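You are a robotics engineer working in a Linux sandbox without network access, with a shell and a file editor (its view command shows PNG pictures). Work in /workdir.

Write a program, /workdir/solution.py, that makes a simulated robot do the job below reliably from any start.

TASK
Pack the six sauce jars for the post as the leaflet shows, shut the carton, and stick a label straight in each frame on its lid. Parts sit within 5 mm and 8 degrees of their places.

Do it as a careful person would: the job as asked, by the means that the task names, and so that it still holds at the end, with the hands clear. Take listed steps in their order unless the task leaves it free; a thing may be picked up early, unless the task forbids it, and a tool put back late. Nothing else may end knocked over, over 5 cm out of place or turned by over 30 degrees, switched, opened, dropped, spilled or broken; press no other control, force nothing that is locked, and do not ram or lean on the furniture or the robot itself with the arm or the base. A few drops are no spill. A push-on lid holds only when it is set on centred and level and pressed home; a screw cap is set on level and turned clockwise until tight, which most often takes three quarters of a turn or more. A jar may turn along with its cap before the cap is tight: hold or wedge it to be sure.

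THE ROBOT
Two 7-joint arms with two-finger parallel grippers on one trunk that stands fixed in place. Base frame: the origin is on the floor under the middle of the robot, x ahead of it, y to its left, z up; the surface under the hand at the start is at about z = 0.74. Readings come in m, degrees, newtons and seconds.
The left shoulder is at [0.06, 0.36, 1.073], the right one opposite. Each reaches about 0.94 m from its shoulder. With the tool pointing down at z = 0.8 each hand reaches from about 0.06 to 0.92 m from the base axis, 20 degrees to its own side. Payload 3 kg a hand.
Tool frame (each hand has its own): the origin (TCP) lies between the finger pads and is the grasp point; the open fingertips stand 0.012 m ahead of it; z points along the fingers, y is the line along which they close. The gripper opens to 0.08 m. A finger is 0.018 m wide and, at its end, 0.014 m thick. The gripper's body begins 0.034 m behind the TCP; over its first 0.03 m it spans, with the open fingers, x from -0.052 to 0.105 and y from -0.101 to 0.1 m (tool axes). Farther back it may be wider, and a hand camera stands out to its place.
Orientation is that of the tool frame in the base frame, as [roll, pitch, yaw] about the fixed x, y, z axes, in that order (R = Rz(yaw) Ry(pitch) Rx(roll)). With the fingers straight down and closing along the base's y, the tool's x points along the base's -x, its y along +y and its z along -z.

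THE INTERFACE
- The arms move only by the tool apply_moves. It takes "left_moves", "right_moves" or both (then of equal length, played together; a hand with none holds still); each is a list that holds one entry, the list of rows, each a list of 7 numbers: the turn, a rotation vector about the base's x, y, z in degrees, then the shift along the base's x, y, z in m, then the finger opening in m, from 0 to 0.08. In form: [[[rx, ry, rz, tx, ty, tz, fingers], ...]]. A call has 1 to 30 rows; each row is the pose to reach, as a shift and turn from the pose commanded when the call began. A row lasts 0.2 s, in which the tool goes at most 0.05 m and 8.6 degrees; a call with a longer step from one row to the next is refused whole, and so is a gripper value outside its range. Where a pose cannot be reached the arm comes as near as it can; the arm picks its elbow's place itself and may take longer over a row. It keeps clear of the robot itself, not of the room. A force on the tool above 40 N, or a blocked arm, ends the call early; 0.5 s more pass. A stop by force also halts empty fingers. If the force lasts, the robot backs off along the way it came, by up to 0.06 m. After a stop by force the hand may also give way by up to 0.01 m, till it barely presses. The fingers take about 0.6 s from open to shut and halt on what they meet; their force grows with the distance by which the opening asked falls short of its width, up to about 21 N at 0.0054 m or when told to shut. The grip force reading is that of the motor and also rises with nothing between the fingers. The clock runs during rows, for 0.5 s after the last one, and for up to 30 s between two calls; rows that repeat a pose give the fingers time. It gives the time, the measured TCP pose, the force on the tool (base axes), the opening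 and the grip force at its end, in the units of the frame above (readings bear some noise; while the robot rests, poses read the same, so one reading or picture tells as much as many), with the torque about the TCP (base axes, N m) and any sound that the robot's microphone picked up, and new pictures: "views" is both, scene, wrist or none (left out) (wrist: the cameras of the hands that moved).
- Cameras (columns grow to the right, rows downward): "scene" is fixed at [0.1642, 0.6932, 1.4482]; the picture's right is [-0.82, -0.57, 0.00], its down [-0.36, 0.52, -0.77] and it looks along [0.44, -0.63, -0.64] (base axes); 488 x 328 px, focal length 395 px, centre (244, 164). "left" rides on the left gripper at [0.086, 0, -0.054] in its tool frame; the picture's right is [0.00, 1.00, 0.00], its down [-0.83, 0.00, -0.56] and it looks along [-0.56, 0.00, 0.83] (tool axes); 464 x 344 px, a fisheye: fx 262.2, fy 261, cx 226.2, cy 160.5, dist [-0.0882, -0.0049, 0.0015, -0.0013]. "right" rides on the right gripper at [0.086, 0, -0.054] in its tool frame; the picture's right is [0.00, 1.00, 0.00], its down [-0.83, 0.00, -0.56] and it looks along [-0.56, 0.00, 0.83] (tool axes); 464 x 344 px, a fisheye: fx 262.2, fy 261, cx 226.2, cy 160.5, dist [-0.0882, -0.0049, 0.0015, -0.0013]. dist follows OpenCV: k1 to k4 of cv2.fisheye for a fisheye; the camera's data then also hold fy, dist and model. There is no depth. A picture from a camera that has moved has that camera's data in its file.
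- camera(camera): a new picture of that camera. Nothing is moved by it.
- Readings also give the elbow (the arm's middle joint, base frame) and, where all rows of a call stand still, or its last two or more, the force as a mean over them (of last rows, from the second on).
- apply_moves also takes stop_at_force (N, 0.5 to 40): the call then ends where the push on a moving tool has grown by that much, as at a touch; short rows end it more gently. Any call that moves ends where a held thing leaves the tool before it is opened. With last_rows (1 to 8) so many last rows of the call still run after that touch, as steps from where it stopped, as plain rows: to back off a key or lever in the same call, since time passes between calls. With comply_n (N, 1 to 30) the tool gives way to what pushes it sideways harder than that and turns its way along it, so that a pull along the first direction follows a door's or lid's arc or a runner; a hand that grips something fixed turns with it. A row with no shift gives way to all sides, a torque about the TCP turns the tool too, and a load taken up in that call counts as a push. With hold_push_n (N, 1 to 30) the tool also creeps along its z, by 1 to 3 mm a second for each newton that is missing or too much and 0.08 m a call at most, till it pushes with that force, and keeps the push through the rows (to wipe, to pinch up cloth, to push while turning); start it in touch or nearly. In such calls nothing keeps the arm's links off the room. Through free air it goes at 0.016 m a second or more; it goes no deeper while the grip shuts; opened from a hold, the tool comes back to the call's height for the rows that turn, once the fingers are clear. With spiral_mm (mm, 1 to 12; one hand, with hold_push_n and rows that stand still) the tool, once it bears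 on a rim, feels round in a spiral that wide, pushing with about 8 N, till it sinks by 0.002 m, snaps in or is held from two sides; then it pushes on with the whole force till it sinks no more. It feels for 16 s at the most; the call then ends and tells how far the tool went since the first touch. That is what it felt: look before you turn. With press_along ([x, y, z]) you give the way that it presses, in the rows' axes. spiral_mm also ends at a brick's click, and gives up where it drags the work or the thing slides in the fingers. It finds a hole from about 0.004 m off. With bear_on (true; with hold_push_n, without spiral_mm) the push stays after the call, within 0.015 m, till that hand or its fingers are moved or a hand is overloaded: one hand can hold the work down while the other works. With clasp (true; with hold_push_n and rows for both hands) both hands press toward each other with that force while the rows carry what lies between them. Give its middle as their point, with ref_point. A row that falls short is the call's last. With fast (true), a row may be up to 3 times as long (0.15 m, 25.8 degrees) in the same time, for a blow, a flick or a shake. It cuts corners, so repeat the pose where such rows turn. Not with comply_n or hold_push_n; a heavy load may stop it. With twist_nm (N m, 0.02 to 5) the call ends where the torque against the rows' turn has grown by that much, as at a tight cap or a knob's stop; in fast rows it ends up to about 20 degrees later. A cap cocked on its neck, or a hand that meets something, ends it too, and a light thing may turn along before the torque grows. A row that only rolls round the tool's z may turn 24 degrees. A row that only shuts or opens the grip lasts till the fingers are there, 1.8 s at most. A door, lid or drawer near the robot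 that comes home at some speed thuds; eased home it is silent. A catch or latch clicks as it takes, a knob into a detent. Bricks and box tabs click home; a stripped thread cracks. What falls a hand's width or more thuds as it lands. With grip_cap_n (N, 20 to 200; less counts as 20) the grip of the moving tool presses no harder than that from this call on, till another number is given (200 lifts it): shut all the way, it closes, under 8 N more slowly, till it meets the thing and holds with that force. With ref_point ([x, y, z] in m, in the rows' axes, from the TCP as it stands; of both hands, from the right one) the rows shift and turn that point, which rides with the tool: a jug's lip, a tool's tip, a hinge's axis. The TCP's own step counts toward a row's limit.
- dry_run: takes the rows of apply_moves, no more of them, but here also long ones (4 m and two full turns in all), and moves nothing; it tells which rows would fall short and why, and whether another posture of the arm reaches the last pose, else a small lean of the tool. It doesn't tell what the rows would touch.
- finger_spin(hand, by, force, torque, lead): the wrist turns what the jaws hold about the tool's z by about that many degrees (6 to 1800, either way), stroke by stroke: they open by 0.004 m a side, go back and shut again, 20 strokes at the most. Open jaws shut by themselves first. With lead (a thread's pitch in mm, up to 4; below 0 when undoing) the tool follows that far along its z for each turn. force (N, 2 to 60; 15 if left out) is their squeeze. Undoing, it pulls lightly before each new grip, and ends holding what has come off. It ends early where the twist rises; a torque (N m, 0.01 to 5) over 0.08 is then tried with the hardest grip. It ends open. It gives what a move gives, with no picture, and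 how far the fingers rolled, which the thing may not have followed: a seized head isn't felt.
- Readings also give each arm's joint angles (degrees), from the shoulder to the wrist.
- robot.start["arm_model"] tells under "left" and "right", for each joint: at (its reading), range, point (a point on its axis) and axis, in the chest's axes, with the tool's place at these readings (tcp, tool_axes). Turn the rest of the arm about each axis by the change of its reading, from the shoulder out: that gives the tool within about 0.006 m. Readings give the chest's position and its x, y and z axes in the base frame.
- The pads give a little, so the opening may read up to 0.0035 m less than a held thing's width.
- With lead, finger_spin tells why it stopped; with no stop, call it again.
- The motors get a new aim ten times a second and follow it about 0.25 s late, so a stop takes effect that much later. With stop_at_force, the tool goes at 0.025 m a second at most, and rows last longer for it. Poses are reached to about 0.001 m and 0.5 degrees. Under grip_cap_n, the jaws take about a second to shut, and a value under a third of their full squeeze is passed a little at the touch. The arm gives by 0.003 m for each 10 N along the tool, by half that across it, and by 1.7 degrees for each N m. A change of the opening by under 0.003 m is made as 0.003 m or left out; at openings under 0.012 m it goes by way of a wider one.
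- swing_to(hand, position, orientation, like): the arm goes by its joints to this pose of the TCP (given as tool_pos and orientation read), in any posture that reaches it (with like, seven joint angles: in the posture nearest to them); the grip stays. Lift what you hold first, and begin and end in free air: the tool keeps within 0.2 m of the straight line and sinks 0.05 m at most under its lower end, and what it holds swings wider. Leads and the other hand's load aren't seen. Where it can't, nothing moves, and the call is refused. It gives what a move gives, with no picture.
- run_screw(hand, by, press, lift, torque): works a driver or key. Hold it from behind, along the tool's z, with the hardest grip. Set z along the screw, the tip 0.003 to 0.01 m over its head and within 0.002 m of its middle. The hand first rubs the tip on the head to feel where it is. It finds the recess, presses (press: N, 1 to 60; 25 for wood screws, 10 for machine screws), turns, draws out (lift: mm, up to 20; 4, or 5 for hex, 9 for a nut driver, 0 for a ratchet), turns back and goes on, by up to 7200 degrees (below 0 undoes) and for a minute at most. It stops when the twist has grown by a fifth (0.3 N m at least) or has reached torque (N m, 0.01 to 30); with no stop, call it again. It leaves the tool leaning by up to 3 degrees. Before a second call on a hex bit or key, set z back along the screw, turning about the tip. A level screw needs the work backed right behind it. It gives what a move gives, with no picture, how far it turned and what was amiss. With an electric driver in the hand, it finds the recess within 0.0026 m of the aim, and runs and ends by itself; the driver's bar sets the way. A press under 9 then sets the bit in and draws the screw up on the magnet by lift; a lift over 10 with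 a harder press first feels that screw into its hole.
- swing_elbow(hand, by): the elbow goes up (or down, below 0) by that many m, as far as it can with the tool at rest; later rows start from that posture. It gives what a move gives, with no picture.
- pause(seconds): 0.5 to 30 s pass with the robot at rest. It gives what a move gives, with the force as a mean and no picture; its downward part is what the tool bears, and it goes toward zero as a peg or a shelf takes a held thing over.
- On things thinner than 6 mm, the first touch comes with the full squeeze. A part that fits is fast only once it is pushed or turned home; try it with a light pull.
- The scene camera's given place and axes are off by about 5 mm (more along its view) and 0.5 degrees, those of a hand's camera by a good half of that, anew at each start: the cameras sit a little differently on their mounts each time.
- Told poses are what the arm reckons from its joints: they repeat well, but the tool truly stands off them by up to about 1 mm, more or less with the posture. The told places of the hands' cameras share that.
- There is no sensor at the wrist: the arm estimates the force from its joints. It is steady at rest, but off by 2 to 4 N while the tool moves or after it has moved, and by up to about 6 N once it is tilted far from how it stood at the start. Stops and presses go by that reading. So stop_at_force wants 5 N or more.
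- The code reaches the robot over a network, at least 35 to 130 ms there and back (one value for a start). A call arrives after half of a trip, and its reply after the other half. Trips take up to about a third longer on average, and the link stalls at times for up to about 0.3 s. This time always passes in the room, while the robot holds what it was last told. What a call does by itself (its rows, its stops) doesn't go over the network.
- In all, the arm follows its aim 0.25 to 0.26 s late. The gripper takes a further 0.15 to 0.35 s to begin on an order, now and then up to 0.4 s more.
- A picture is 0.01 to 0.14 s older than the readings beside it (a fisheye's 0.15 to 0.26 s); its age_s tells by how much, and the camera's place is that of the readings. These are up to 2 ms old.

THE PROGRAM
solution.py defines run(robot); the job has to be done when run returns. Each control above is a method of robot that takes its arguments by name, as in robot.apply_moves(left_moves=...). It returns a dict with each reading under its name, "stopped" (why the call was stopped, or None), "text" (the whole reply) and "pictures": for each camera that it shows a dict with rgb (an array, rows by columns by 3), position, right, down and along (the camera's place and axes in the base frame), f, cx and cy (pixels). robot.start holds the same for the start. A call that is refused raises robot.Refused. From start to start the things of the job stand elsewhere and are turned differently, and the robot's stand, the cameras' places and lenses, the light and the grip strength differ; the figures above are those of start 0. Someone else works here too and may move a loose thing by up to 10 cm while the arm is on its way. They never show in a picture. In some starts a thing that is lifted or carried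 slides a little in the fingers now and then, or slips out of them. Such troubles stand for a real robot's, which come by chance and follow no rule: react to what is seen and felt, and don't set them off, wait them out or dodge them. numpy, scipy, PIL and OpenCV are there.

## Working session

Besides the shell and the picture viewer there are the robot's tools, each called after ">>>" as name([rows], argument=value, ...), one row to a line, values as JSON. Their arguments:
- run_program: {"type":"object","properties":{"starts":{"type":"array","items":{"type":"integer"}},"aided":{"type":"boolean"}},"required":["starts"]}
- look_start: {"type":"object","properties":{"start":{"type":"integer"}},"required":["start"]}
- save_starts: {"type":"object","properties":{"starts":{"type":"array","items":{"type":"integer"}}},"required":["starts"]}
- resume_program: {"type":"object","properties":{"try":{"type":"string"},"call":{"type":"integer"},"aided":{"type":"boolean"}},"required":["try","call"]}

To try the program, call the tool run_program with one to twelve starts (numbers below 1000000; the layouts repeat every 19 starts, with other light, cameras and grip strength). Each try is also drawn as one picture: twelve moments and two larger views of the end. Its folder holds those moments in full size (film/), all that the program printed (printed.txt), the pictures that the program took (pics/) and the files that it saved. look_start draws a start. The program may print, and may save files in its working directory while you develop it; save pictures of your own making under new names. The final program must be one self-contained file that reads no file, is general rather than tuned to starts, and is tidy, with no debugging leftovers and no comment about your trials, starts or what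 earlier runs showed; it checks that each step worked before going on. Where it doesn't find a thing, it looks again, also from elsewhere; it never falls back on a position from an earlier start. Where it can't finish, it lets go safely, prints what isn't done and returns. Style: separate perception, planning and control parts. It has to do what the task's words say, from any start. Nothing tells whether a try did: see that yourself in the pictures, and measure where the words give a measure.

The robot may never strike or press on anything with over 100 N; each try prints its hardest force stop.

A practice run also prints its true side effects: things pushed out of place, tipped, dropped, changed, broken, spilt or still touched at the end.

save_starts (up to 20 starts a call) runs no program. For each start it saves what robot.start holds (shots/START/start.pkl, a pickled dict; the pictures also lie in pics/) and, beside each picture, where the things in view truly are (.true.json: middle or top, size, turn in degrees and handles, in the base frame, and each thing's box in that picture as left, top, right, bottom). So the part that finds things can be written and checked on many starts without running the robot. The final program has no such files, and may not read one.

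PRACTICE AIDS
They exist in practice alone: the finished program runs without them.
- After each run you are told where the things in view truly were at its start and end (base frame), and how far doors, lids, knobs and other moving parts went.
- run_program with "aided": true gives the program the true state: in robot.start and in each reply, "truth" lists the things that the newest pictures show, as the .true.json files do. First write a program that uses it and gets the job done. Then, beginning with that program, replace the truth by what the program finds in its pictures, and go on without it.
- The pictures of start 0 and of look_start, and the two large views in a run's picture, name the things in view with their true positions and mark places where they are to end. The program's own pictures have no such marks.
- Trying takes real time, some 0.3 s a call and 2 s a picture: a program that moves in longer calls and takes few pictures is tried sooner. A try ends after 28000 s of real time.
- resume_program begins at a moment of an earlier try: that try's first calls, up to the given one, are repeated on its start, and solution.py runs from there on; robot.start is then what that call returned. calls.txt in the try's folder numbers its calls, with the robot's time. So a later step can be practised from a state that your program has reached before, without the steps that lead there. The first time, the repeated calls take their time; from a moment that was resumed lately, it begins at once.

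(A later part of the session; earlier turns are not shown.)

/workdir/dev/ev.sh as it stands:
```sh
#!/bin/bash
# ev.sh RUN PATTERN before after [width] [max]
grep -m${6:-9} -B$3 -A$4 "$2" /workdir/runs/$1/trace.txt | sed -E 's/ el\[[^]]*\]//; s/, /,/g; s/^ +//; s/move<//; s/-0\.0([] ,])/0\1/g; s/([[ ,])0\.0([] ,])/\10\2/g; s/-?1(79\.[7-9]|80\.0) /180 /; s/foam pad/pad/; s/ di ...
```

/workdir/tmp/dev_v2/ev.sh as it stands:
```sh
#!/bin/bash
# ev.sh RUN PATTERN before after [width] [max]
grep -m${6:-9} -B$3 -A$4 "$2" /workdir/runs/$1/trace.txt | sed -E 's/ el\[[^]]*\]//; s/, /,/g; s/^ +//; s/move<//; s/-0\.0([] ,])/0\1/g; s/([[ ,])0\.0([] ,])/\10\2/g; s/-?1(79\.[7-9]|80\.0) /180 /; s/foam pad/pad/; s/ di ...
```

>>> run_program(starts=[152,153,155,157,159,161,163,165,167,169], aided=true)

```text
start 152: the program ran to its end; ended at 1405 s after 645 calls; force stops 0; side effects: none; picture: runs/047_start152/film.png
truly, at the start (base frame, m): jar carton middle [0.654, -0.001, 0.763], turned -90.0 degrees; foam pad middle [0.455, 0.018, 0.745], turned -100.0 degrees; long divider middle [0.535, 0.299, 0.764], turned -101.0 degrees; short divider middle [0.493, 0.307, 0.764], turned -101.0 degrees; short divider middle [0.452, 0.315, 0.764], turned -101.0 degrees; net sleeve middle [0.396, -0.159, 0.764], turned 85.0 degrees; sauce jar middle [0.586, -0.164, 0.775], turned -130.0 degrees; net sleeve middle [0.418, -0.246, 0.764], turned 107.0 degrees; sauce jar middle [0.59, -0.252, 0.775], turned -111.0 degrees; net sleeve middle [0.418, -0.33, 0.764], turned 124.0 degrees; sauce jar middle [0.586, -0.343, 0.775], turned -97.0 degrees; net sleeve middle [0.497, -0.129, 0.764], turned 118.0 degrees; sauce jar middle [0.698, -0.167, 0.775],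 turned -67.0 degrees; net sleeve middle [0.501, -0.212, 0.764], turned 170.0 degrees; sauce jar middle [0.708, -0.243, 0.775], turned -36.0 degrees; net sleeve middle [0.516, -0.337, 0.764], turned -172.0 degrees
truly, at the end (base frame, m): jar carton middle [0.656, -0.004, 0.763], turned -89.0 degrees; carton lid middle [0.657, -0.005, 0.815], turned -89.0 degrees; address label middle [0.657, 0.05, 0.831], turned -89.0 degrees; fragile label middle [0.659, -0.06, 0.831], turned -89.0 degrees; blue label roll middle [0.493, 0.493, 0.76], turned -10.0 degrees; spool middle [0.493, 0.583, 0.78], turned -90.0 degrees; red label roll middle [0.583, 0.493, 0.76], turned -90.0 degrees; spool middle [0.583, 0.583, 0.78], turned -90.0 degrees; spool block middle [0.583, 0.583, 0.747], turned -90.0 degrees; divider stand middle [0.493, 0.307, 0.749], turned -102.0 degrees; yellow label roll middle [0.673, 0.493, 0.76], turned -50.0 degrees; spool middle [0.673, 0.583, 0.78], turned -90.0 degrees
Setback: the net sleeve slipped out of the fingers.
Setback: the net sleeve slipped out of the fingers.
Setback: the sauce jar slipped out of the fingers.
Setback: the sauce jar slipped out of the fingers.
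Setback: INJECTED topple.
Setback: the sauce jar slipped out of the fingers.
Setback: the sauce jar slipped out of the fingers.
Setback: the lid slipped out of the fingers.
The parcel is packed, shut and labelled.
cpu 271.484559946

start 153: the program ran to its end; ended at 1277 s after 590 calls; force stops 0; side effects: none; picture: runs/047_start153/film.png
truly, at the start (base frame, m): jar carton middle [0.665, -0.011, 0.763], turned -1.0 degrees; foam pad middle [0.472, -0.018, 0.745], turned 100.0 degrees; long divider middle [0.555, 0.204, 0.764], turned -87.0 degrees; short divider middle [0.513, 0.202, 0.764], turned -87.0 degrees; short divider middle [0.471, 0.2, 0.764], turned -87.0 degrees; net sleeve middle [0.477, -0.163, 0.764], turned 79.0 degrees; sauce jar middle [0.648, -0.286, 0.775], turned -92.0 degrees; net sleeve middle [0.446, -0.24, 0.764], turned -178.0 degrees; sauce jar middle [0.752, -0.244, 0.775], turned 94.0 degrees; net sleeve middle [0.464, -0.327, 0.764], turned 129.0 degrees; sauce jar middle [0.656, -0.366, 0.775], turned -43.0 degrees; net sleeve middle [0.737, -0.135, 0.764], turned 167.0 degrees; sauce jar middle [0.651, -0.212, 0.775], turned 140.0 degrees; net sleeve middle [0.568, -0.251, 0.764], turned 180.0 degrees; sauce jar middle [0.867, -0.311, 0.775], turned 71.0 degrees; net sleeve middle [0.548, -0.339, 0.764], turned 172.0 degrees
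truly, at the end (base frame, m): jar carton middle [0.662, -0.01, 0.763], turned -1.0 degrees; carton lid middle [0.663, -0.011, 0.815], turned -1.0 degrees; address label middle [0.718, -0.012, 0.831], turned 179.0 degrees; fragile label middle [0.608, -0.012, 0.831], turned 179.0 degrees; blue label roll middle [0.543, 0.493, 0.76], turned -10.0 degrees; clip disc middle [0.466, 0.615, 0.748], turned 90.0 degrees; red label roll middle [0.633, 0.493, 0.76], turned -90.0 degrees; spool middle [0.633, 0.583, 0.78], turned -90.0 degrees; spool block middle [0.633, 0.583, 0.747], turned -90.0 degrees; yellow label roll middle [0.723, 0.493, 0.76], turned -50.0 degrees; spool middle [0.723, 0.583, 0.78], turned -90.0 degrees; divider stand middle [0.511, 0.202, 0.749], turned -87.0 degrees
Setback: the net sleeve slipped out of the fingers.
Setback: the net sleeve is no longer under the hand.
Setback: the net sleeve slipped out of the fingers.
Setback: INJECTED topple.
Setback: INJECTED topple.
Setback: the sauce jar slipped out of the fingers.
Setback: the sauce jar slipped out of the fingers.
The parcel is packed, shut and labelled.
cpu 219.837822357

start 155: the program ran to its end; ended at 1105 s after 470 calls; force stops 0; side effects: jp jar5 broken; picture: runs/047_start155/film.png
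truly, at the start (base frame, m): jar carton middle [0.658, 0.06, 0.763], turned -94.0 degrees; foam pad middle [0.448, 0.055, 0.745], turned -98.0 degrees; long divider middle [0.492, 0.264, 0.764], turned -127.0 degrees; short divider middle [0.459, 0.29, 0.764], turned -127.0 degrees; short divider middle [0.425, 0.315, 0.764], turned -127.0 degrees; net sleeve middle [0.399, -0.101, 0.764], turned -93.0 degrees; sauce jar middle [0.585, -0.103, 0.775], turned -146.0 degrees; net sleeve middle [0.391, -0.182, 0.764], turned -40.0 degrees; sauce jar middle [0.578, -0.184, 0.775], turned -96.0 degrees; net sleeve middle [0.413, -0.273, 0.764], turned 128.0 degrees; sauce jar middle [0.735, -0.276, 0.775], turned -97.0 degrees; net sleeve middle [0.498, -0.092, 0.764], turned -125.0 degrees; sauce jar middle [0.713, -0.109, 0.775], turned -54.0 degrees; net sleeve middle [0.495, -0.181, 0.764], turned 144.0 degrees; sauce jar middle [0.73, -0.206, 0.775], turned -30.0 degrees; net sleeve middle [0.547, -0.305, 0.764], turned 3.0 degrees
truly, at the end (base frame, m): jar carton middle [0.66, 0.057, 0.763], turned -93.0 degrees; foam pad middle [0.659, 0.057, 0.749], turned -93.0 degrees; long divider middle [0.66, 0.058, 0.771], turned 87.0 degrees; short divider middle [0.662, 0.09, 0.771], turned 176.0 degrees; short divider middle [0.658, 0.027, 0.771], turned 176.0 degrees; net sleeve middle [0.633, 0.122, 0.778], turned -140.0 degrees; sauce jar middle [0.633, 0.122, 0.789], turned -150.0 degrees; net sleeve middle [0.628, 0.06, 0.778], turned -58.0 degrees; sauce jar middle [0.594, -0.166, 0.762], turned -90.0 degrees; net sleeve middle [0.625, -0.003, 0.778], turned 154.0 degrees; sauce jar middle [0.674, -0.08, 0.772], turned -65.0 degrees; net sleeve middle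 [0.692, 0.055, 0.778], turned -18.0 degrees; sauce jar middle [0.696, 0.118, 0.789], turned -43.0 degrees; net sleeve middle [0.696, 0.118, 0.778], turned 169.0 degrees; sauce jar middle [0.692, 0.055, 0.789], turned -48.0 degrees; net sleeve middle [0.688, -0.007, 0.778], turned 62.0 degrees
Setback: INJECTED topple.
Setback: the net sleeve slipped out of the fingers.
Setback: the net sleeve slipped out of the fingers.
Setback: INJECTED topple.
Setback: the sauce jar slipped out of the fingers.
Setback: the sauce jar slipped out of the fingers.
UNWOUND right [-141.8, 44.6, 130.1, 150.0, -35.7, 66.9, 13.7] [-26.6, -29.3, 10.9, 152.1, 6.2, 56.9, -20.4]
Setback: the sauce jar is not where the hand can take it.
Not done: the jars and what follows, as the sauce jar cannot be found.
cpu 372.104114972

start 157: the program ran to its end; ended at 1328 s after 598 calls; force stops 0; side effects: none; picture: runs/047_start157/film.png
truly, at the start (base frame, m): jar carton middle [0.56, 0.106, 0.763], turned -89.0 degrees; foam pad middle [0.403, 0.077, 0.745], turned -95.0 degrees; long divider middle [0.385, 0.38, 0.764], turned -90.0 degrees; short divider middle [0.343, 0.38, 0.764], turned -90.0 degrees; short divider middle [0.301, 0.38, 0.764], turned -90.0 degrees; net sleeve middle [0.29, -0.066, 0.764], turned 90.0 degrees; sauce jar middle [0.538, -0.063, 0.775], turned -95.0 degrees; net sleeve middle [0.315, -0.142, 0.764], turned 88.0 degrees; sauce jar middle [0.496, -0.188, 0.775], turned -88.0 degrees; net sleeve middle [0.259, -0.228, 0.764], turned -28.0 degrees; sauce jar middle [0.486, -0.266, 0.775], turned -64.0 degrees; net sleeve middle [0.407, -0.224, 0.764], turned -82.0 degrees; sauce jar middle [0.618, -0.051, 0.775], turned -83.0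 degrees; net sleeve middle [0.405, -0.124, 0.764], turned 136.0 degrees; sauce jar middle [0.59, -0.17, 0.775], turned 97.0 degrees; net sleeve middle [0.672, -0.235, 0.764], turned 52.0 degrees
truly, at the end (base frame, m): jar carton middle [0.56, 0.104, 0.763], turned -87.0 degrees; carton lid middle [0.559, 0.103, 0.815], turned -87.0 degrees; address label middle [0.557, 0.16, 0.831], turned -87.0 degrees; fragile label middle [0.562, 0.049, 0.831], turned -88.0 degrees; red label roll middle [0.483, 0.593, 0.76], turned -90.0 degrees; divider stand middle [0.342, 0.38, 0.749], turned -90.0 degrees; spool middle [0.393, 0.683, 0.78], turned -90.0 degrees; spool middle [0.483, 0.683, 0.78], turned -90.0 degrees; spool block middle [0.483, 0.683, 0.747], turned -90.0 degrees; clip disc middle [0.316, 0.715, 0.748], turned 90.0 degrees; label feeder middle [0.719, 0.449, 0.782], turned -118.0 degrees
Setback: a pose was out of reach.
UNWOUND right [-95.3, -50.7, 159.9, 73.6, 18.0, 58.9, -25.9] [-23.4, -29.0, 7.8, 152.2, 4.3, 56.8, -19.0]
Setback: the net sleeve slipped out of the fingers.
Setback: the net sleeve slipped out of the fingers.
Setback: the sauce jar slipped out of the fingers.
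Setback: the sauce jar slipped out of the fingers.
Setback: the lid slipped out of the fingers.
The parcel is packed, shut and labelled.
cpu 242.2054312

start 159: the program ran to its end; ended at 948 s after 394 calls; force stops 1, the hardest at 40 N; side effects: none; picture: runs/047_start159/film.png
truly, at the start (base frame, m): jar carton middle [0.564, 0.152, 0.763], turned -84.0 degrees; foam pad middle [0.314, 0.192, 0.745], turned -92.0 degrees; long divider middle [0.411, 0.351, 0.764], turned -97.0 degrees; short divider middle [0.369, 0.357, 0.764], turned -97.0 degrees; short divider middle [0.328, 0.362, 0.764], turned -97.0 degrees; net sleeve middle [0.314, 0.042, 0.764], turned -61.0 degrees; sauce jar middle [0.506, -0.004, 0.775], turned -159.0 degrees; net sleeve middle [0.323, -0.081, 0.764], turned 141.0 degrees; sauce jar middle [0.522, -0.127, 0.775], turned 150.0 degrees; net sleeve middle [0.31, -0.231, 0.764], turned 132.0 degrees; sauce jar middle [0.475, -0.206, 0.775], turned -93.0 degrees; net sleeve middle [0.422, 0.022, 0.764], turned 127.0 degrees; sauce jar middle [0.586, -0.012, 0.775], turned -83.0 degrees; net sleeve middle [0.412, -0.094, 0.764], turned -30.0 degrees; sauce jar middle [0.604, -0.114, 0.775], turned -103.0 degrees; net sleeve middle [0.399, -0.188, 0.764], turned 167.0 degrees
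truly, at the end (base frame, m): jar carton middle [0.641, 0.149, 0.763], turned -98.0 degrees; foam pad middle [0.641, 0.149, 0.749], turned -98.0 degrees; long divider middle [0.642, 0.149, 0.771], turned -98.0 degrees; short divider middle [0.647, 0.179, 0.771], turned -15.0 degrees; short divider middle [0.638, 0.118, 0.771], turned 171.0 degrees; net sleeve middle [0.314, 0.042, 0.764], turned -65.0 degrees; sauce jar middle [0.506, -0.004, 0.775], turned -159.0 degrees; net sleeve middle [0.323, -0.081, 0.764], turned 141.0 degrees; sauce jar middle [0.522, -0.127, 0.775], turned 150.0 degrees; net sleeve middle [0.31, -0.231, 0.764], turned 132.0 degrees; sauce jar middle [0.475, -0.206, 0.775], turned -93.0 degrees; net sleeve middle [0.684, 0.201, 0.778], turned -165.0 degrees; sauce jar middle [0.586, -0.012, 0.775], turned -83.0 degrees; net sleeve middle [0.417, -0.102, 0.764], turned -45.0 degrees; sauce jar middle [0.604, -0.114, 0.775], turned -103.0 degrees; net sleeve middle [0.399, -0.188, 0.764], turned 167.0 degrees
Setback: the net sleeve slipped out of the fingers.
Setback: the net sleeve is not where the hand can take it.
Setback: the hand cannot bring the net sleeve to its place.
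Setback: the hand cannot bring the net sleeve to its place.
Setback: the hand cannot bring the net sleeve to its place.
Setback: the net sleeve slipped out of the fingers.
Setback: the net sleeve does not go in.
Setback: the net sleeve cannot be lined up with its place.
Setback: the net sleeve cannot be lined up with its place.
Setback: the net sleeve cannot be lined up with its place.
Setback: the net sleeve cannot be lined up with its place.
Setback: the net sleeve cannot be lined up with its place.
Not done: the net sleeves and what follows, as the net sleeve could not be put in its place.
cpu 241.624603637

start 161: the program ran to its end; ended at 1667 s after 705 calls; force stops 0; side effects: none; picture: runs/047_start161/film.png
truly, at the start (base frame, m): jar carton middle [0.615, 0.16, 0.763], turned -89.0 degrees; foam pad middle [0.416, 0.18, 0.745], turned -103.0 degrees; long divider middle [0.459, 0.421, 0.764], turned -68.0 degrees; short divider middle [0.42, 0.405, 0.764], turned -68.0 degrees; short divider middle [0.381, 0.39, 0.764], turned -68.0 degrees; net sleeve middle [0.36, 0.014, 0.764], turned 97.0 degrees; sauce jar middle [0.566, -0.003, 0.775], turned -138.0 degrees; net sleeve middle [0.342, -0.101, 0.764], turned -3.0 degrees; sauce jar middle [0.542, -0.104, 0.775], turned -127.0 degrees; net sleeve middle [0.373, -0.183, 0.764], turned -7.0 degrees; sauce jar middle [0.545, -0.194, 0.775], turned 142.0 degrees; net sleeve middle [0.445, 0.021, 0.764], turned 93.0 degrees; sauce jar middle [0.651, -0.011, 0.775], turned -81.0 degrees; net sleeve middle [0.43, -0.075, 0.764], turned 149.0 degrees; sauce jar middle [0.642, -0.082, 0.775], turned -54.0 degrees; net sleeve middle [0.449, -0.188, 0.764], turned -173.0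 degrees
truly, at the end (base frame, m): jar carton middle [0.618, 0.157, 0.763], turned -88.0 degrees; carton lid middle [0.618, 0.156, 0.815], turned -89.0 degrees; address label middle [0.618, 0.213, 0.832], turned -89.0 degrees; fragile label middle [0.621, 0.102, 0.831], turned -88.0 degrees; divider stand middle [0.42, 0.405, 0.749], turned -68.0 degrees; yellow label roll middle [0.623, 0.643, 0.76], turned -50.0 degrees; clip disc middle [0.366, 0.765, 0.748], turned 90.0 degrees
Setback: the net sleeve slipped out of the fingers.
Setback: the net sleeve slipped out of the fingers.
Setback: the net sleeve cannot be seen over its place.
Setback: INJECTED topple.
Setback: the sauce jar slipped out of the fingers.
Setback: the sauce jar slipped out of the fingers.
Setback: the fingers met something at the sauce jar.
UNWOUND left [114.7, 35.2, -138.1, 149.1, 25.9, 61.3, -42.2] [-3.3, -27.6, -17.4, 150.1, -9.3, 56.8, -13.9]
Setback: the sauce jar slipped out of the fingers.
UNWOUND left [-144.8, 43.2, 127.6, 148.0, -36.2, 66.8, 8.0] [-3.8, -27.5, -17.0, 150.1, -9.1, 56.9, -14.0]
The parcel is packed, shut and labelled.
cpu 548.801220963

start 163: the program ran to its end; ended at 1193 s after 551 calls; force stops 0; side effects: none; picture: runs/047_start163/film.png
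truly, at the start (base frame, m): jar carton middle [0.677, -0.034, 0.763], turned -96.0 degrees; foam pad middle [0.497, -0.06, 0.745], turned 93.0 degrees; long divider middle [0.553, 0.177, 0.764], turned -77.0 degrees; short divider middle [0.512, 0.167, 0.764], turned -77.0 degrees; short divider middle [0.471, 0.158, 0.764], turned -77.0 degrees; net sleeve middle [0.462, -0.2, 0.764], turned 94.0 degrees; sauce jar middle [0.649, -0.204, 0.775], turned -140.0 degrees; net sleeve middle [0.453, -0.283, 0.764], turned -115.0 degrees; sauce jar middle [0.648, -0.293, 0.775], turned -117.0 degrees; net sleeve middle [0.494, -0.38, 0.764], turned 116.0 degrees; sauce jar middle [0.662, -0.371, 0.775], turned 95.0 degrees; net sleeve middle [0.548, -0.208, 0.764], turned 133.0 degrees; sauce jar middle [0.746, -0.196, 0.775], turned -75.0 degrees; net sleeve middle [0.552, -0.296, 0.764], turned 158.0 degrees; sauce jar middle [0.746, -0.282, 0.775], turned -54.0 degrees; net sleeve middle [0.584, -0.38, 0.764], turned 160.0 degrees
truly, at the end (base frame, m): jar carton middle [0.681, -0.037, 0.763], turned -95.0 degrees; carton lid middle [0.682, -0.038, 0.815], turned -95.0 degrees; address label middle [0.688, 0.018, 0.831], turned -95.0 degrees; fragile label middle [0.68, -0.091, 0.831], turned -95.0 degrees; clip disc middle [0.466, 0.565, 0.748], turned 90.0 degrees; spool middle [0.543, 0.533, 0.78], turned -90.0 degrees; blue label roll middle [0.543, 0.443, 0.76], turned -10.0 degrees; spool middle [0.633, 0.533, 0.78], turned -90.0 degrees; red label roll middle [0.633, 0.443, 0.76], turned -90.0 degrees; spool block middle [0.633, 0.533, 0.747], turned -90.0 degrees; spool middle [0.723, 0.533, 0.78], turned -90.0 degrees; locking bar middle [0.555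, 0.755, 0.746], turned -89.0 degrees; yellow label roll middle [0.723, 0.443, 0.76], turned -50.0 degrees
Setback: the net sleeve slipped out of the fingers.
Setback: the net sleeve slipped out of the fingers.
Setback: INJECTED topple.
Setback: the sauce jar slipped out of the fingers.
The parcel is packed, shut and labelled.
cpu 197.450868977

start 165: the program ran to its end; ended at 1421 s after 629 calls; force stops 0; side effects: none; picture: runs/047_start165/film.png
truly, at the start (base frame, m): jar carton middle [0.626, 0.053, 0.763], turned -95.0 degrees; foam pad middle [0.428, 0.075, 0.745], turned -100.0 degrees; long divider middle [0.44, 0.285, 0.764], turned -100.0 degrees; short divider middle [0.399, 0.292, 0.764], turned -100.0 degrees; short divider middle [0.357, 0.299, 0.764], turned -100.0 degrees; net sleeve middle [0.375, -0.086, 0.764], turned 94.0 degrees; sauce jar middle [0.548, -0.115, 0.775], turned -140.0 degrees; net sleeve middle [0.361, -0.169, 0.764], turned -153.0 degrees; sauce jar middle [0.547, -0.195, 0.775], turned -117.0 degrees; net sleeve middle [0.368, -0.28, 0.764], turned 124.0 degrees; sauce jar middle [0.585, -0.269, 0.775], turned 169.0 degrees; net sleeve middle [0.465, -0.11, 0.764], turned -8.0 degrees; sauce jar middle [0.661, -0.098, 0.775], turned -65.0 degrees; net sleeve middle [0.454, -0.197, 0.764], turned 155.0 degrees; sauce jar middle [0.695, -0.218, 0.775], turned -77.0 degrees; net sleeve middle [0.713, -0.291, 0.764], turned 6.0 degrees
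truly, at the end (base frame, m): jar carton middle [0.629, 0.05, 0.763], turned -93.0 degrees; carton lid middle [0.628, 0.05, 0.815], turned 87.0 degrees; address label middle [0.63, 0.105, 0.831], turned -93.0 degrees; fragile label middle [0.623, -0.005, 0.831], turned -93.0 degrees; blue label roll middle [0.443, 0.543, 0.76], turned -10.0 degrees; red label roll middle [0.533, 0.543, 0.76], turned -90.0 degrees; spool middle [0.533, 0.633, 0.78], turned -90.0 degrees; spool block middle [0.533, 0.633, 0.747], turned -90.0 degrees; yellow label roll middle [0.623, 0.543, 0.76], turned -50.0 degrees; divider stand middle [0.398, 0.293, 0.749], turned -99.0 degrees; spool middle [0.623, 0.633, 0.78], turned -90.0 degrees
Setback: the net sleeve slipped out of the fingers.
Setback: the net sleeve slipped out of the fingers.
Setback: the sauce jar slipped out of the fingers.
Setback: the sauce jar slipped out of the fingers.
Setback: INJECTED topple.
The parcel is packed, shut and labelled.
cpu 313.663397712

start 167: the program ran to its end; ended at 477 s after 219 calls; force stops 0; side effects: none; picture: runs/047_start167/film.png
truly, at the start (base frame, m): jar carton middle [0.653, 0.1, 0.763], turned -91.0 degrees; foam pad middle [0.423, 0.09, 0.745], turned -96.0 degrees; long divider middle [0.503, 0.292, 0.764], turned -83.0 degrees; short divider middle [0.462, 0.287, 0.764], turned -83.0 degrees; short divider middle [0.42, 0.282, 0.764], turned -83.0 degrees; net sleeve middle [0.408, -0.074, 0.764], turned 174.0 degrees; sauce jar middle [0.653, -0.05, 0.775], turned -96.0 degrees; net sleeve middle [0.497, -0.055, 0.764], turned -36.0 degrees; sauce jar middle [0.668, -0.171, 0.775], turned -175.0 degrees; net sleeve middle [0.418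, -0.23, 0.764], turned 124.0 degrees; sauce jar middle [0.596, -0.169, 0.775], turned -107.0 degrees; net sleeve middle [0.582, -0.055, 0.764], turned -174.0 degrees; sauce jar middle [0.721, -0.073, 0.775], turned -160.0 degrees; net sleeve middle [0.506, -0.151, 0.764], turned 158.0 degrees; sauce jar middle [0.819, -0.231, 0.775], turned -11.0 degrees; net sleeve middle [0.502, -0.23, 0.764], turned 175.0 degrees
truly, at the end (base frame, m): jar carton middle [0.653, 0.097, 0.763], turned -90.0 degrees; foam pad middle [0.652, 0.097, 0.749], turned -90.0 degrees; long divider middle [0.654, 0.097, 0.771], turned -90.0 degrees; short divider middle [0.654, 0.128, 0.771], turned -1.0 degrees; short divider middle [0.653, 0.065, 0.771], turned -1.0 degrees; net sleeve middle [0.408, -0.074, 0.764], turned 174.0 degrees; sauce jar middle [0.653, -0.05, 0.775], turned -96.0 degrees; net sleeve middle [0.622, 0.16, 0.778], turned -81.0 degrees; sauce jar middle [0.668, -0.171, 0.775], turned -175.0 degrees; net sleeve middle [0.418, -0.23, 0.764], turned 124.0 degrees; sauce jar middle [0.596, -0.169, 0.775], turned -107.0 degrees; net sleeve middle [0.686, 0.16, 0.778], turned -41.0 degrees; sauce jar middle [0.721, -0.073, 0.775], turned -160.0 degrees; net sleeve middle [0.618, 0.038, 0.796], turned -113.0 degrees; sauce jar middle [0.819, -0.231, 0.775], turned -11.0 degrees; net sleeve middle [0.502, -0.23, 0.764], turned 175.0 degrees
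Setback: the net sleeve slipped out of the fingers.
UNWOUND right [-143.4, 43.4, 131.3, 150.1, -34.3, 66.3, 12.4] [-13.6, -28.8, -1.8, 152.1, -1.0, 56.8, -14.6]
Not done: the net sleeves and what follows, as the net sleeve cannot be found.
cpu 94.707554383

start 169: the program ran to its end; ended at 1477 s after 655 calls; force stops 0; side effects: none; picture: runs/047_start169/film.png
truly, at the start (base frame, m): jar carton middle [0.612, 0.005, 0.763], turned -82.0 degrees; foam pad middle [0.408, 0.027, 0.745], turned 69.0 degrees; long divider middle [0.467, 0.29, 0.764], turned -100.0 degrees; short divider middle [0.425, 0.297, 0.764], turned -100.0 degrees; short divider middle [0.384, 0.304, 0.764], turned -100.0 degrees; net sleeve middle [0.347, -0.162, 0.764], turned -107.0 degrees; sauce jar middle [0.556, -0.162, 0.775], turned -135.0 degrees; net sleeve middle [0.368, -0.246, 0.764], turned 107.0 degrees; sauce jar middle [0.538, -0.251, 0.775], turned -116.0 degrees; net sleeve middle [0.368, -0.33, 0.764], turned 124.0 degrees; sauce jar middle [0.567, -0.326, 0.775], turned 145.0 degrees; net sleeve middle [0.459, -0.132, 0.764], turned 160.0 degrees; sauce jar middle [0.773, -0.327, 0.775], turned -116.0 degrees; net sleeve middle [0.456, -0.231, 0.764], turned 151.0 degrees; sauce jar middle [0.638, -0.202, 0.775], turned -52.0 degrees; net sleeve middle [0.451, -0.326, 0.764], turned -179.0 degrees
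truly, at the end (base frame, m): jar carton middle [0.616, 0.008, 0.763], turned -81.0 degrees; carton lid middle [0.615, 0.007, 0.815], turned -81.0 degrees; address label middle [0.604, 0.062, 0.831], turned -81.0 degrees; fragile label middle [0.632, -0.044, 0.831], turned -81.0 degrees; red label roll middle [0.533, 0.493, 0.76], turned -90.0 degrees; yellow label roll middle [0.623, 0.493, 0.76], turned -50.0 degrees; divider stand middle [0.425, 0.297, 0.749], turned -100.0 degrees; label feeder middle [0.741, 0.346, 0.782], turned -87.0 degrees
Setback: the net sleeve slipped out of the fingers.
Setback: the net sleeve slipped out of the fingers.
Setback: INJECTED topple.
UNWOUND right [-139.1, 47.0, 128.0, 149.7, -38.2, 68.8, 15.9] [-20.4, -29.1, 4.8, 152.4, 2.6, 56.5, -17.6]
Setback: the sauce jar slipped out of the fingers.
Setback: the sauce jar slipped out of the fingers.
Setback: the sauce jar slipped out of the fingers.
Setback: the sauce jar slipped out of the fingers.
UNWOUND right [-136.2, 49.8, 125.9, 149.3, -40.8, 70.9, 17.9] [-20.3, -28.9, 4.5, 152.2, 2.9, 56.8, -17.9]
Not done: the fragile label is not seen straight in its frame.
cpu 248.189671044
```

```bash
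cd /workdir; cat > dev/evj.sh <<'E'
#!/bin/bash
grep -m${6:-9} -B$3 -A$4 "$2" /workdir/runs/$1/trace.txt | sed -E 's/ F\[[^]]*\]//; s/, /,/g; s/^ +//; s/move<//; s/-0\.0([] ,])/0\1/g; s/([[ ,])0\.0([] ,])/\10\2/g; s/-?1(79\.[7-9]|80\.0) /180 /; s/out of reach,approached as far as the arm can/OOR/; s/ e\[[^]]*\]//; s/ gf[0-9.]*//' | grep -v "^confirm\|^fit_pair\|^misfit\|^slide" | cut -c1-${5:-230}
E
chmod +x dev/evj.sh; dev/evj.sh 047_start157 "^UNWOUND" 40 2 250 1 | grep " r \|Setb\|UNW"; echo; dev/evj.sh 047_start167 "^UNWOUND" 25 2 200 1| grep " r \|Setb\|UNW"
```

```text
#83 t169.3 r pick<fetch n10 [342.3 352.7 780.4 | 180 0.1 -90.2] op0.0181 el[-87,-72,136,61,48,63,-39] 
#84 t170.5 r shut<pick<fetch n2 [342.3 352.7 780.5 | 180 0.1 -90.2] op0.0022 el[-87,-72,136,61,48,63,-39] 
#85 t171.4 r shut<pick<fetch n2 [342.3 352.7 780.5 | 180 0.1 -90.2] op0.0022 el[-87,-72,136,61,48,63,-39] 
#86 t173.3 r pick<fetch n7 [342.3 352.8 800.3 | 180 0.1 -90.2] op0.0022 el[-86,-70,136,62,47,64,-39] 
#87 t178.6 r travel<carry n23 [531.0 134.8 852.7 | 180 0 -178.5] op0.0022 el[-87,-61,119,91,58,64,15] 
#90 PIC 30 r views<locate_parcel<aim
#92 t188.9 r aim<insert n8 [531.6 135.6 827.9 | 180 0 -178.5] op0.0022 el[-88,-63,121,91,60,62,15] 
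#93 PIC 32 r views<locate_parcel<aim
#95 t195.9 r insert<pack_one n30 [529.2 134.9 792.0 | 180 1.2 -178.0] op0.0024 el[-89,-66,123,91,62,58,13] 
#96 t197.5 r insert<pack_one n5 [529.4 134.7 786.6 | 180 0.7 -178.0] op0.0024 el[-89,-67,124,90,62,59,14] 
#97 t198.8 r set_fingers<let_go<insert n2 [529.4 134.7 785.6 | 180 0.7 -178.0] op0.0183 el[-89,-67,124,90,62,59,14] 
#98 t201.3 r insert<pack_one n10 [530.0 134.9 845.2 | 180 0.7 -178.0] op0.0183 el[-87,-61,120,92,58,62,15] 
#99 PIC 34 r views<sits<pack_one
#103 t213.8 r travel<approach n16 [305.8 345.4 865.3 | 180 -0.1 -91.9] op0.0183 el[-96,-51,160,74,18,58,-26] ['right hand OOR: row 14 (row 14: the arm would meet the other arm; short by 0.008 m and 2.0 degrees)']
Setback: a pose was out of reach.
#104 t215.1 r set_fingers<back_off<recovering n2 [305.9 345.3 865.1 | 180 -0.1 -91.9] op0.0323 el[-96,-51,160,74,18,58,-26] 
#105 t216.5 r back_off<recovering n4 [307.0 345.3 874.5 | 180 -0.1 -91.9] op0.0323 el[-95,-51,160,74,18,59,-26] 
UNWOUND right [-95.3,-50.7,159.9,73.6,18.0,58.9,-25.9] [-23.4,-29.0,7.8,152.2,4.3,56.8,-19.0]
#108 PIC 36 r locate<pack_one<g

#192 PIC 67 r view_of<sits<pack_one
#193 t397.0 r travel<view_of n15 [618.9 -3.2 921.6 | 180 0 -94.8] op0.0794 el[-109,-39,135,99,32,56,-72] 
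#194 PIC 68 r view_of<sits<pack_one
#195 PIC 69 r locate<pack_one<g
#196 t401.3 r travel<view_of n11 [554.3 -13.7 947.4 | 180 0.2 -144.9] op0.0794 el[-91,-32,120,113,34,55,-22] 
#197 PIC 70 r view_of<locate<pack_one
#198 t405.5 r travel<view_of n12 [546.5 69.6 947.7 | 180 0 154.9] op0.0794 el[-86,-46,116,100,45,64,40] 
#199 PIC 71 r view_of<locate<pack_one
#200 t410.7 r travel<view_of n18 [629.3 -48.6 947.8 | 180 -0.1 -85.1] op0.0794 el[-111,-34,134,102,29,57,-84] 
#201 PIC 72 r view_of<locate<pack_one
#202 t415.9 r travel<use n18 [419.9 -460.4 1040.2 | 180 -0.1 -179.9] op0.0794 el[-143,43,131,150,-34,66,12] 
UNWOUND right [-143.4,43.4,131.3,150.1,-34.3,66.3,12.4] [-13.6,-28.8,-1.8,152.1,-1.0,56.8,-14.6]
```

```bash
cd /workdir; dev/ev.sh 047_start169 "Step: the fragile" 0 100 200 1 | grep -v "set_fingers<pinch"
```

```text
Step: the fragile label.
STATE after call 588: stick fragile label
#589 t1351.0 r travel<use n14 [419.4 -460.1 1039.2 | 180 -0.2 179.8] e[-0.6,-0.1,-0.8] F[-1.7,1.3,0.1] op0.0798 gf0.0 
#590 t1353.8 l travel<approach n11 [693.1 302.3 882.9 | 155.1 0.3 92.9] e[-0.2,0.2,-0.1] F[1.7,-0.7,-0.2] op0.044 gf0.1 
#591 PIC 167 l locate<approach<peel
confirm fragile label -> True sup 1.00/72 [729.2 307.0 826.0 | 0 0.0 -86.6] moved [-2.9 3.2 0 | 0 0 0.3]
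#592 t1358.0 l pinch_tab<peel n17 [708.9 305.5 833.1 | 154.8 -0.2 93.4] e[0.6,-0.2,0.1] F[0.8,1.4,-0.3] op0.044 gf0.2 
#593 t1361.3 l pinch_tab<peel n13 [721.6 307.0 854.9 | 154.8 -0.2 93.4] e[0,0.5,0] F[1.6,1.1,-1.1] op0.044 gf0.0 
#602 t1379.4 l peel<stick n30 [736.7 307.8 925.7 | 155.0 0.1 93.3] e[0.3,0.4,-0.6] F[2.4,0.2,0.1] op0.0004 gf28.2 
#603 t1380.4 l peel<stick n2 [736.7 307.7 926.6 | 155.0 0.1 93.3] e[0.3,0.3,0.3] F[2.8,1.0,-1.0] op0.0004 gf27.9 
#604 t1385.8 l travel<aim n23 [625.6 -45.3 923.0 | 180 0.2 99.8] e[-0.4,-0.1,-0.2] F[0.8,0.5,0.6] op0.0004 gf27.9 
#605 t1387.1 r travel<post_watcher n3 [420.2 -460.3 1039.7 | 180 -0.1 179.9] e[0.2,-0.3,-0.3] F[-0.9,0.7,-0.3] op0.0798 gf0.0 
#606 t1390.3 r travel<post_watcher n13 [458.0 -212.6 1076.1 | 180 21.1 -130.0] e[0.1,0,-0.5] F[-1.7,0.8,0.7] op0.0798 gf0.1 
#607 PIC 168 l views<locate_parcel<aim
#608 PIC 169 r watch<views<locate_parcel
confirm lid -> True sup 0.80/240 [616.4 8.7 764.0 | 0 0 -80.0] moved [0.2 -0.1 0 | 0 0 -0.1]
fit_pair fragile label -> True sup 0.94/53 [625.7 -46.0 894.0 | -90.2 0.4 -80.2] moved [0.6 -8.5 0.1 | 0 0 0.6]
fit_pair lid -> True sup 0.81/240 [616.3 8.7 764.0 | 0 0 -80.0]
slide fragile label [-1.0 0.1 -8.5 | 0 0.6 0]
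#609 t1392.7 l lay<stick n6 [641.6 -41.7 912.0 | 160.1 0.6 99.5] e[0,0.1,-0.1] F[1.8,0.8,0] op0.0004 gf28.1 
#610 t1398.5 l lay<stick n26 [608.9 -47.8 855.1 | 160.1 0.5 99.9] e[0.1,-0.2,-0.4] F[0.6,0.7,1.1] op0.0004 gf27.7 
#611 t1401.0 l lay<stick n9 [607.1 -47.7 848.8 | 160.1 0.6 99.8] e[-0.1,0.1,-0.3] F[1.0,-2.0,2.4] op0.0004 gf28.0 
#612 t1401.8 l let_go<stick n1 [607.1 -47.7 848.9 | 160.1 0.5 99.8] e[-0.1,0.1,-0.1] F[0.9,-2.0,2.4] op0.0004 gf27.9 
#613 t1403.4 l set_fingers<let_go<stick n3 [610.9 -47.0 850.4 | 160.1 0.5 99.8] e[0.1,0,-0.3] F[-0.8,-0.8,1.4] op0.0088 gf0.4 
#614 t1404.9 l set_fingers<let_go<stick n3 [619.5 -44.8 853.8 | 160.1 0.5 99.8] e[0.4,0.8,0.1] F[0.4,-1.2,1.1] op0.026 gf0.1 
#615 t1411.2 l let_go<stick n30 [613.5 -46.5 846.0 | -176.4 0.1 100.3] e[-0.1,0.2,5.0] F[0.2,-0.7,1.1] op0.0258 gf0.0 ["stopped in row 29 (left hand): the force on the tool changed by as much as was a
#616 t1412.5 l let_go<stick n3 [613.6 -46.5 845.8 | -176.5 0.1 100.3] e[0.1,0,1.3] F[-1.0,0.1,4.5] op0.0256 gf0.0 
#617 t1414.5 l set_fingers<let_go<stick n3 [613.2 -46.5 845.8 | -176.9 0.1 100.3] e[1.6,0.4,0.8] F[1.9,0.3,3.1] op0.0302 gf0.5 
#618 t1415.7 l set_fingers<let_go<stick n3 [610.8 -47.2 846.1 | -176.5 0.3 100.4] e[0.7,-0.1,0.7] F[4.7,-0.1,2.6] op0.0346 gf1.6 
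#619 t1417.4 l set_fingers<let_go<stick n3 [609.2 -47.6 846.2 | -176.6 0.1 100.4] e[0.9,-0.1,0.5] F[3.7,-0.3,2.3] op0.0388 gf1.0 
#620 t1419.0 l set_fingers<let_go<stick n3 [607.1 -48.0 846.4 | -176.7 -0.1 100.4] e[0.5,-0.1,0.4] F[4.8,1.1,2.7] op0.0428 gf1.7 
#621 t1420.7 l set_fingers<let_go<stick n3 [605.6 -47.7 846.7 | -176.5 0.1 100.4] e[0.8,0.6,0.5] F[4.6,-0.3,3.2] op0.0468 gf1.4 
#622 t1424.1 l let_go<stick n14 [604.7 -48.2 935.6 | -176.1 0 100.4] e[-0.9,-0.5,-1.1] F[1.6,-0.4,-2.1] op0.0462 gf0.1 
#623 t1425.8 l set_fingers<let_go<stick n2 [604.7 -48.2 935.5 | -176.1 0 100.4] e[-0.6,-0.4,-0.9] F[1.7,-0.5,-2.0] op0.0 gf20.8 
#624 PIC 170 l views<locate_parcel<press_on
#625 PIC 171 r watch<views<locate_parcel
confirm lid -> True sup 0.83/260 [615.3 8.3 764.0 | 0 0 -80.6] moved [0.2 -1.0 0 | 0 0 -0.6]
#626 t1428.5 l press_on<stick n8 [649.7 -41.5 852.2 | 180 0.1 99.1] e[-0.9,0.1,-1.0] F[2.8,-1.8,0.1] op0.0 gf20.8 
#627 t1429.9 l press_on<stick n4 [650.1 -41.3 846.4 | 180 0.1 99.1] e[-0.5,0.3,-0.8] F[0.7,1.0,1.5] op0.0 gf20.3 
#628 t1431.6 l press_on<stick n7 [650.2 -41.2 844.7 | 180 0.1 99.1] e[-0.4,0.4,7.5] F[1.2,1.6,1.7] op0.0 gf20.6 ["stopped in row 5 (left hand): the force on the tool changed by as much as was asked; t
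#629 t1433.1 l press_on<stick n4 [650.5 -42.0 846.9 | 179.5 0 99.6] e[-0.1,-0.4,-0.3] F[0.8,0,0.0] op0.0 gf20.3 
#630 t1435.3 l press_on<stick n8 [624.1 -46.5 846.7 | 179.5 0 99.6] e[-0.1,-0.6,-0.5] F[2.4,-0.5,-0.9] op0.0 gf20.7 
#631 t1436.9 l press_on<stick n7 [624.3 -46.6 844.4 | 180 -0.3 99.6] e[0.1,-0.7,7.2] F[2.4,-1.2,-0.1] op0.0 gf20.3 ["stopped in row 5 (left hand): the force on the tool changed by as much as was asked
#632 t1438.4 l press_on<stick n4 [624.3 -46.0 847.0 | 180 0.1 99.2] e[0.1,-0.1,-0.2] F[0.4,-0.5,-0.8] op0.0 gf20.4 
#633 t1440.6 l press_on<stick n8 [598.1 -50.0 847.3 | 180 0.1 99.2] e[0.2,0.3,0.1] F[3.4,0,-1.9] op0.0 gf20.7 
#634 t1442.3 l press_on<stick n8 [598.0 -50.0 844.5 | 180 0.1 99.3] e[0.1,0.3,7.3] F[3.2,-1.0,-0.1] op0.0 gf21.0 ["stopped in row 6 (left hand): the force on the tool changed by as much as was asked; 
#635 t1443.8 l press_on<stick n4 [597.5 -51.0 846.8 | 180 0.1 99.3] e[-0.4,-0.7,-0.4] F[2.6,0.4,-0.2] op0.0 gf21.0 
#636 t1446.8 l press_on<stick n12 [624.2 -45.7 902.9 | 180 0.1 99.2] e[0,0.2,-0.3] F[1.1,-1.4,-2.5] op0.0 gf20.4 
#637 PIC 172 l views<locate_parcel<press_on
#638 PIC 173 r watch<views<locate_parcel
confirm lid -> True sup 0.80/230 [615.7 8.3 764.0 | 0 0 -80.8] moved [0.1 0.3 0 | 0 0 -0.1]
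confirm fragile label -> True sup 1.00/144 [633.2 -43.4 831.2 | 0 0 -80.9] moved [-1.1 9.0 0 | 0 0 -0.1]
#639 PIC 174 l views<locate_parcel<press_on
#640 PIC 175 r watch<views<locate_parcel
confirm lid -> True sup 0.80/229 [615.7 8.2 764.0 | 0 0 -80.7] moved [0.2 0 0.0 | 0 0 0]
#641 t1450.0 l press_on<stick n7 [650.3 -41.5 853.0 | 180 0.1 99.3] e[-0.6,0.3,-0.2] F[2.2,-1.4,-0.7] op0.0 gf20.7 
#642 t1451.4 l press_on<stick n4 [650.6 -41.9 847.3 | 180 0.1 99.3] e[-0.3,-0.1,0.1] F[1.9,0.1,-0.7] op0.0 gf20.5 
#643 t1453.2 l press_on<stick n8 [650.9 -41.7 844.7 | 180 0 99.3] e[0,0.1,7.5] F[1.0,-0.7,0.4] op0.0 gf20.5 ["stopped in row 6 (left hand): the force on the tool changed by as much as was asked; the c
#644 t1454.7 l press_on<stick n4 [651.0 -41.7 846.4 | 180 0.1 99.3] e[0.1,0.1,-0.8] F[2.3,-0.1,-1.0] op0.0 gf19.7 
#645 t1456.9 l press_on<stick n8 [625.0 -46.2 847.0 | 180 0 99.3] e[0.4,-0.1,-0.2] F[2.5,0.9,-0.8] op0.0 gf20.4 
#646 t1458.5 l press_on<stick n7 [624.9 -46.3 844.6 | 180 0 99.3] e[0.3,-0.2,7.4] F[1.9,-0.1,0.9] op0.0 gf20.7 ["stopped in row 5 (left hand): the force on the tool changed by as much as was asked; th
#647 t1459.9 l press_on<stick n4 [624.4 -45.9 847.1 | 180 -0.1 99.3] e[-0.2,0.2,-0.1] F[0.8,-0.1,-0.3] op0.0 gf20.7 
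#648 t1462.1 l press_on<stick n8 [598.0 -50.0 846.6 | 180 -0.1 99.3] e[-0.2,0.4,-0.6] F[2.2,0.6,-0.1] op0.0 gf20.9 
#649 t1463.8 l press_on<stick n7 [598.1 -50.5 844.1 | 180 -0.1 99.3] e[-0.1,-0.1,6.9] F[0.8,-1.0,1.1] op0.0 gf20.1 ["stopped in row 5 (left hand): the force on the tool changed by as much as was asked
#650 t1465.3 l press_on<stick n4 [597.6 -50.8 847.0 | 180 0 99.3] e[-0.6,-0.4,-0.2] F[0.6,-0.1,-1.0] op0.0 gf21.4 
#651 t1468.3 l press_on<stick n12 [624.4 -46.2 902.9 | 180 0 99.3] e[-0.2,-0.1,-0.3] F[-0.7,0.4,-0.2] op0.0 gf21.0 
#652 PIC 176 l views<locate_parcel<press_on
#653 PIC 177 r watch<views<locate_parcel
confirm lid -> True sup 0.80/229 [615.7 7.8 764.0 | 0 0 -80.8] moved [0.4 -0.1 0 | 0 0 0]
confirm fragile label -> True sup 1.00/144 [633.3 -44.0 831.2 | 0 0 -80.8] moved [-1.1 9.0 0 | 0 0.0 -0.1]
#654 t1472.1 r travel<use n13 [419.7 -460.7 1039.4 | 180 0.1 180.0] e[-0.3,-0.7,-0.6] F[-1.2,0.9,0.1] op0.0798 gf0.0 
#655 t1477.2 l travel<use n22 [420.4 500.1 1040.1 | 180 0 179.9] e[0.4,0.1,0.1] F[0.4,-0.6,-0.7] op0.08 gf0.1 
Not done: the fragile label is not seen straight in its frame.
cpu 248.189671044
```

```bash
cd /workdir; ls; ls dev; wc -l dev/p*.py; ls -d */ | head -50; ls tries 2>/dev/null | tail -20
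```

```text
dev
pics
runs
shots
solution.py
start0
tmp
base.py
build.sh
crop.py
d0.py
e1.py
e2.py
e3.py
e4.py
e5.py
e6.py
e7.py
e8.py
ed.py
env.py
ev.sh
evj.sh
held.py
lab.sh
lb.sh
mkresume.py
mont.py
p0_geom.py
p1_view.py
p2_things.py
p2b_bench.py
p3_plan.py
p4_control.py
p5_job.py
see.py
see2.py
show.py
sv.py
t1.py
t10.py
t11.py
t12.py
t13.py
t14.py
t15.py
t16.py
t17.py
t18.py
t19.py
t2.py
t20.py
t21.py
t22.py
t23.py
t24.py
t25.py
t26.py
t3.py
t4.py
t5.py
t6.py
t7.py
t8.py
t9.py
tail.py
tools.py
tr.sh
x_control.py
xf.py
xg.py
xl.py
xl2.py
xlabel.py
xp.py
xr.py
xs.py
xstate.py
xstate13.py
xw.py
xw2.py
   80 dev/p0_geom.py
  475 dev/p1_view.py
  184 dev/p2_things.py
  186 dev/p2b_bench.py
  472 dev/p3_plan.py
  135 dev/p4_control.py
  512 dev/p5_job.py
 2044 total
dev/
pics/
runs/
shots/
start0/
tmp/
```

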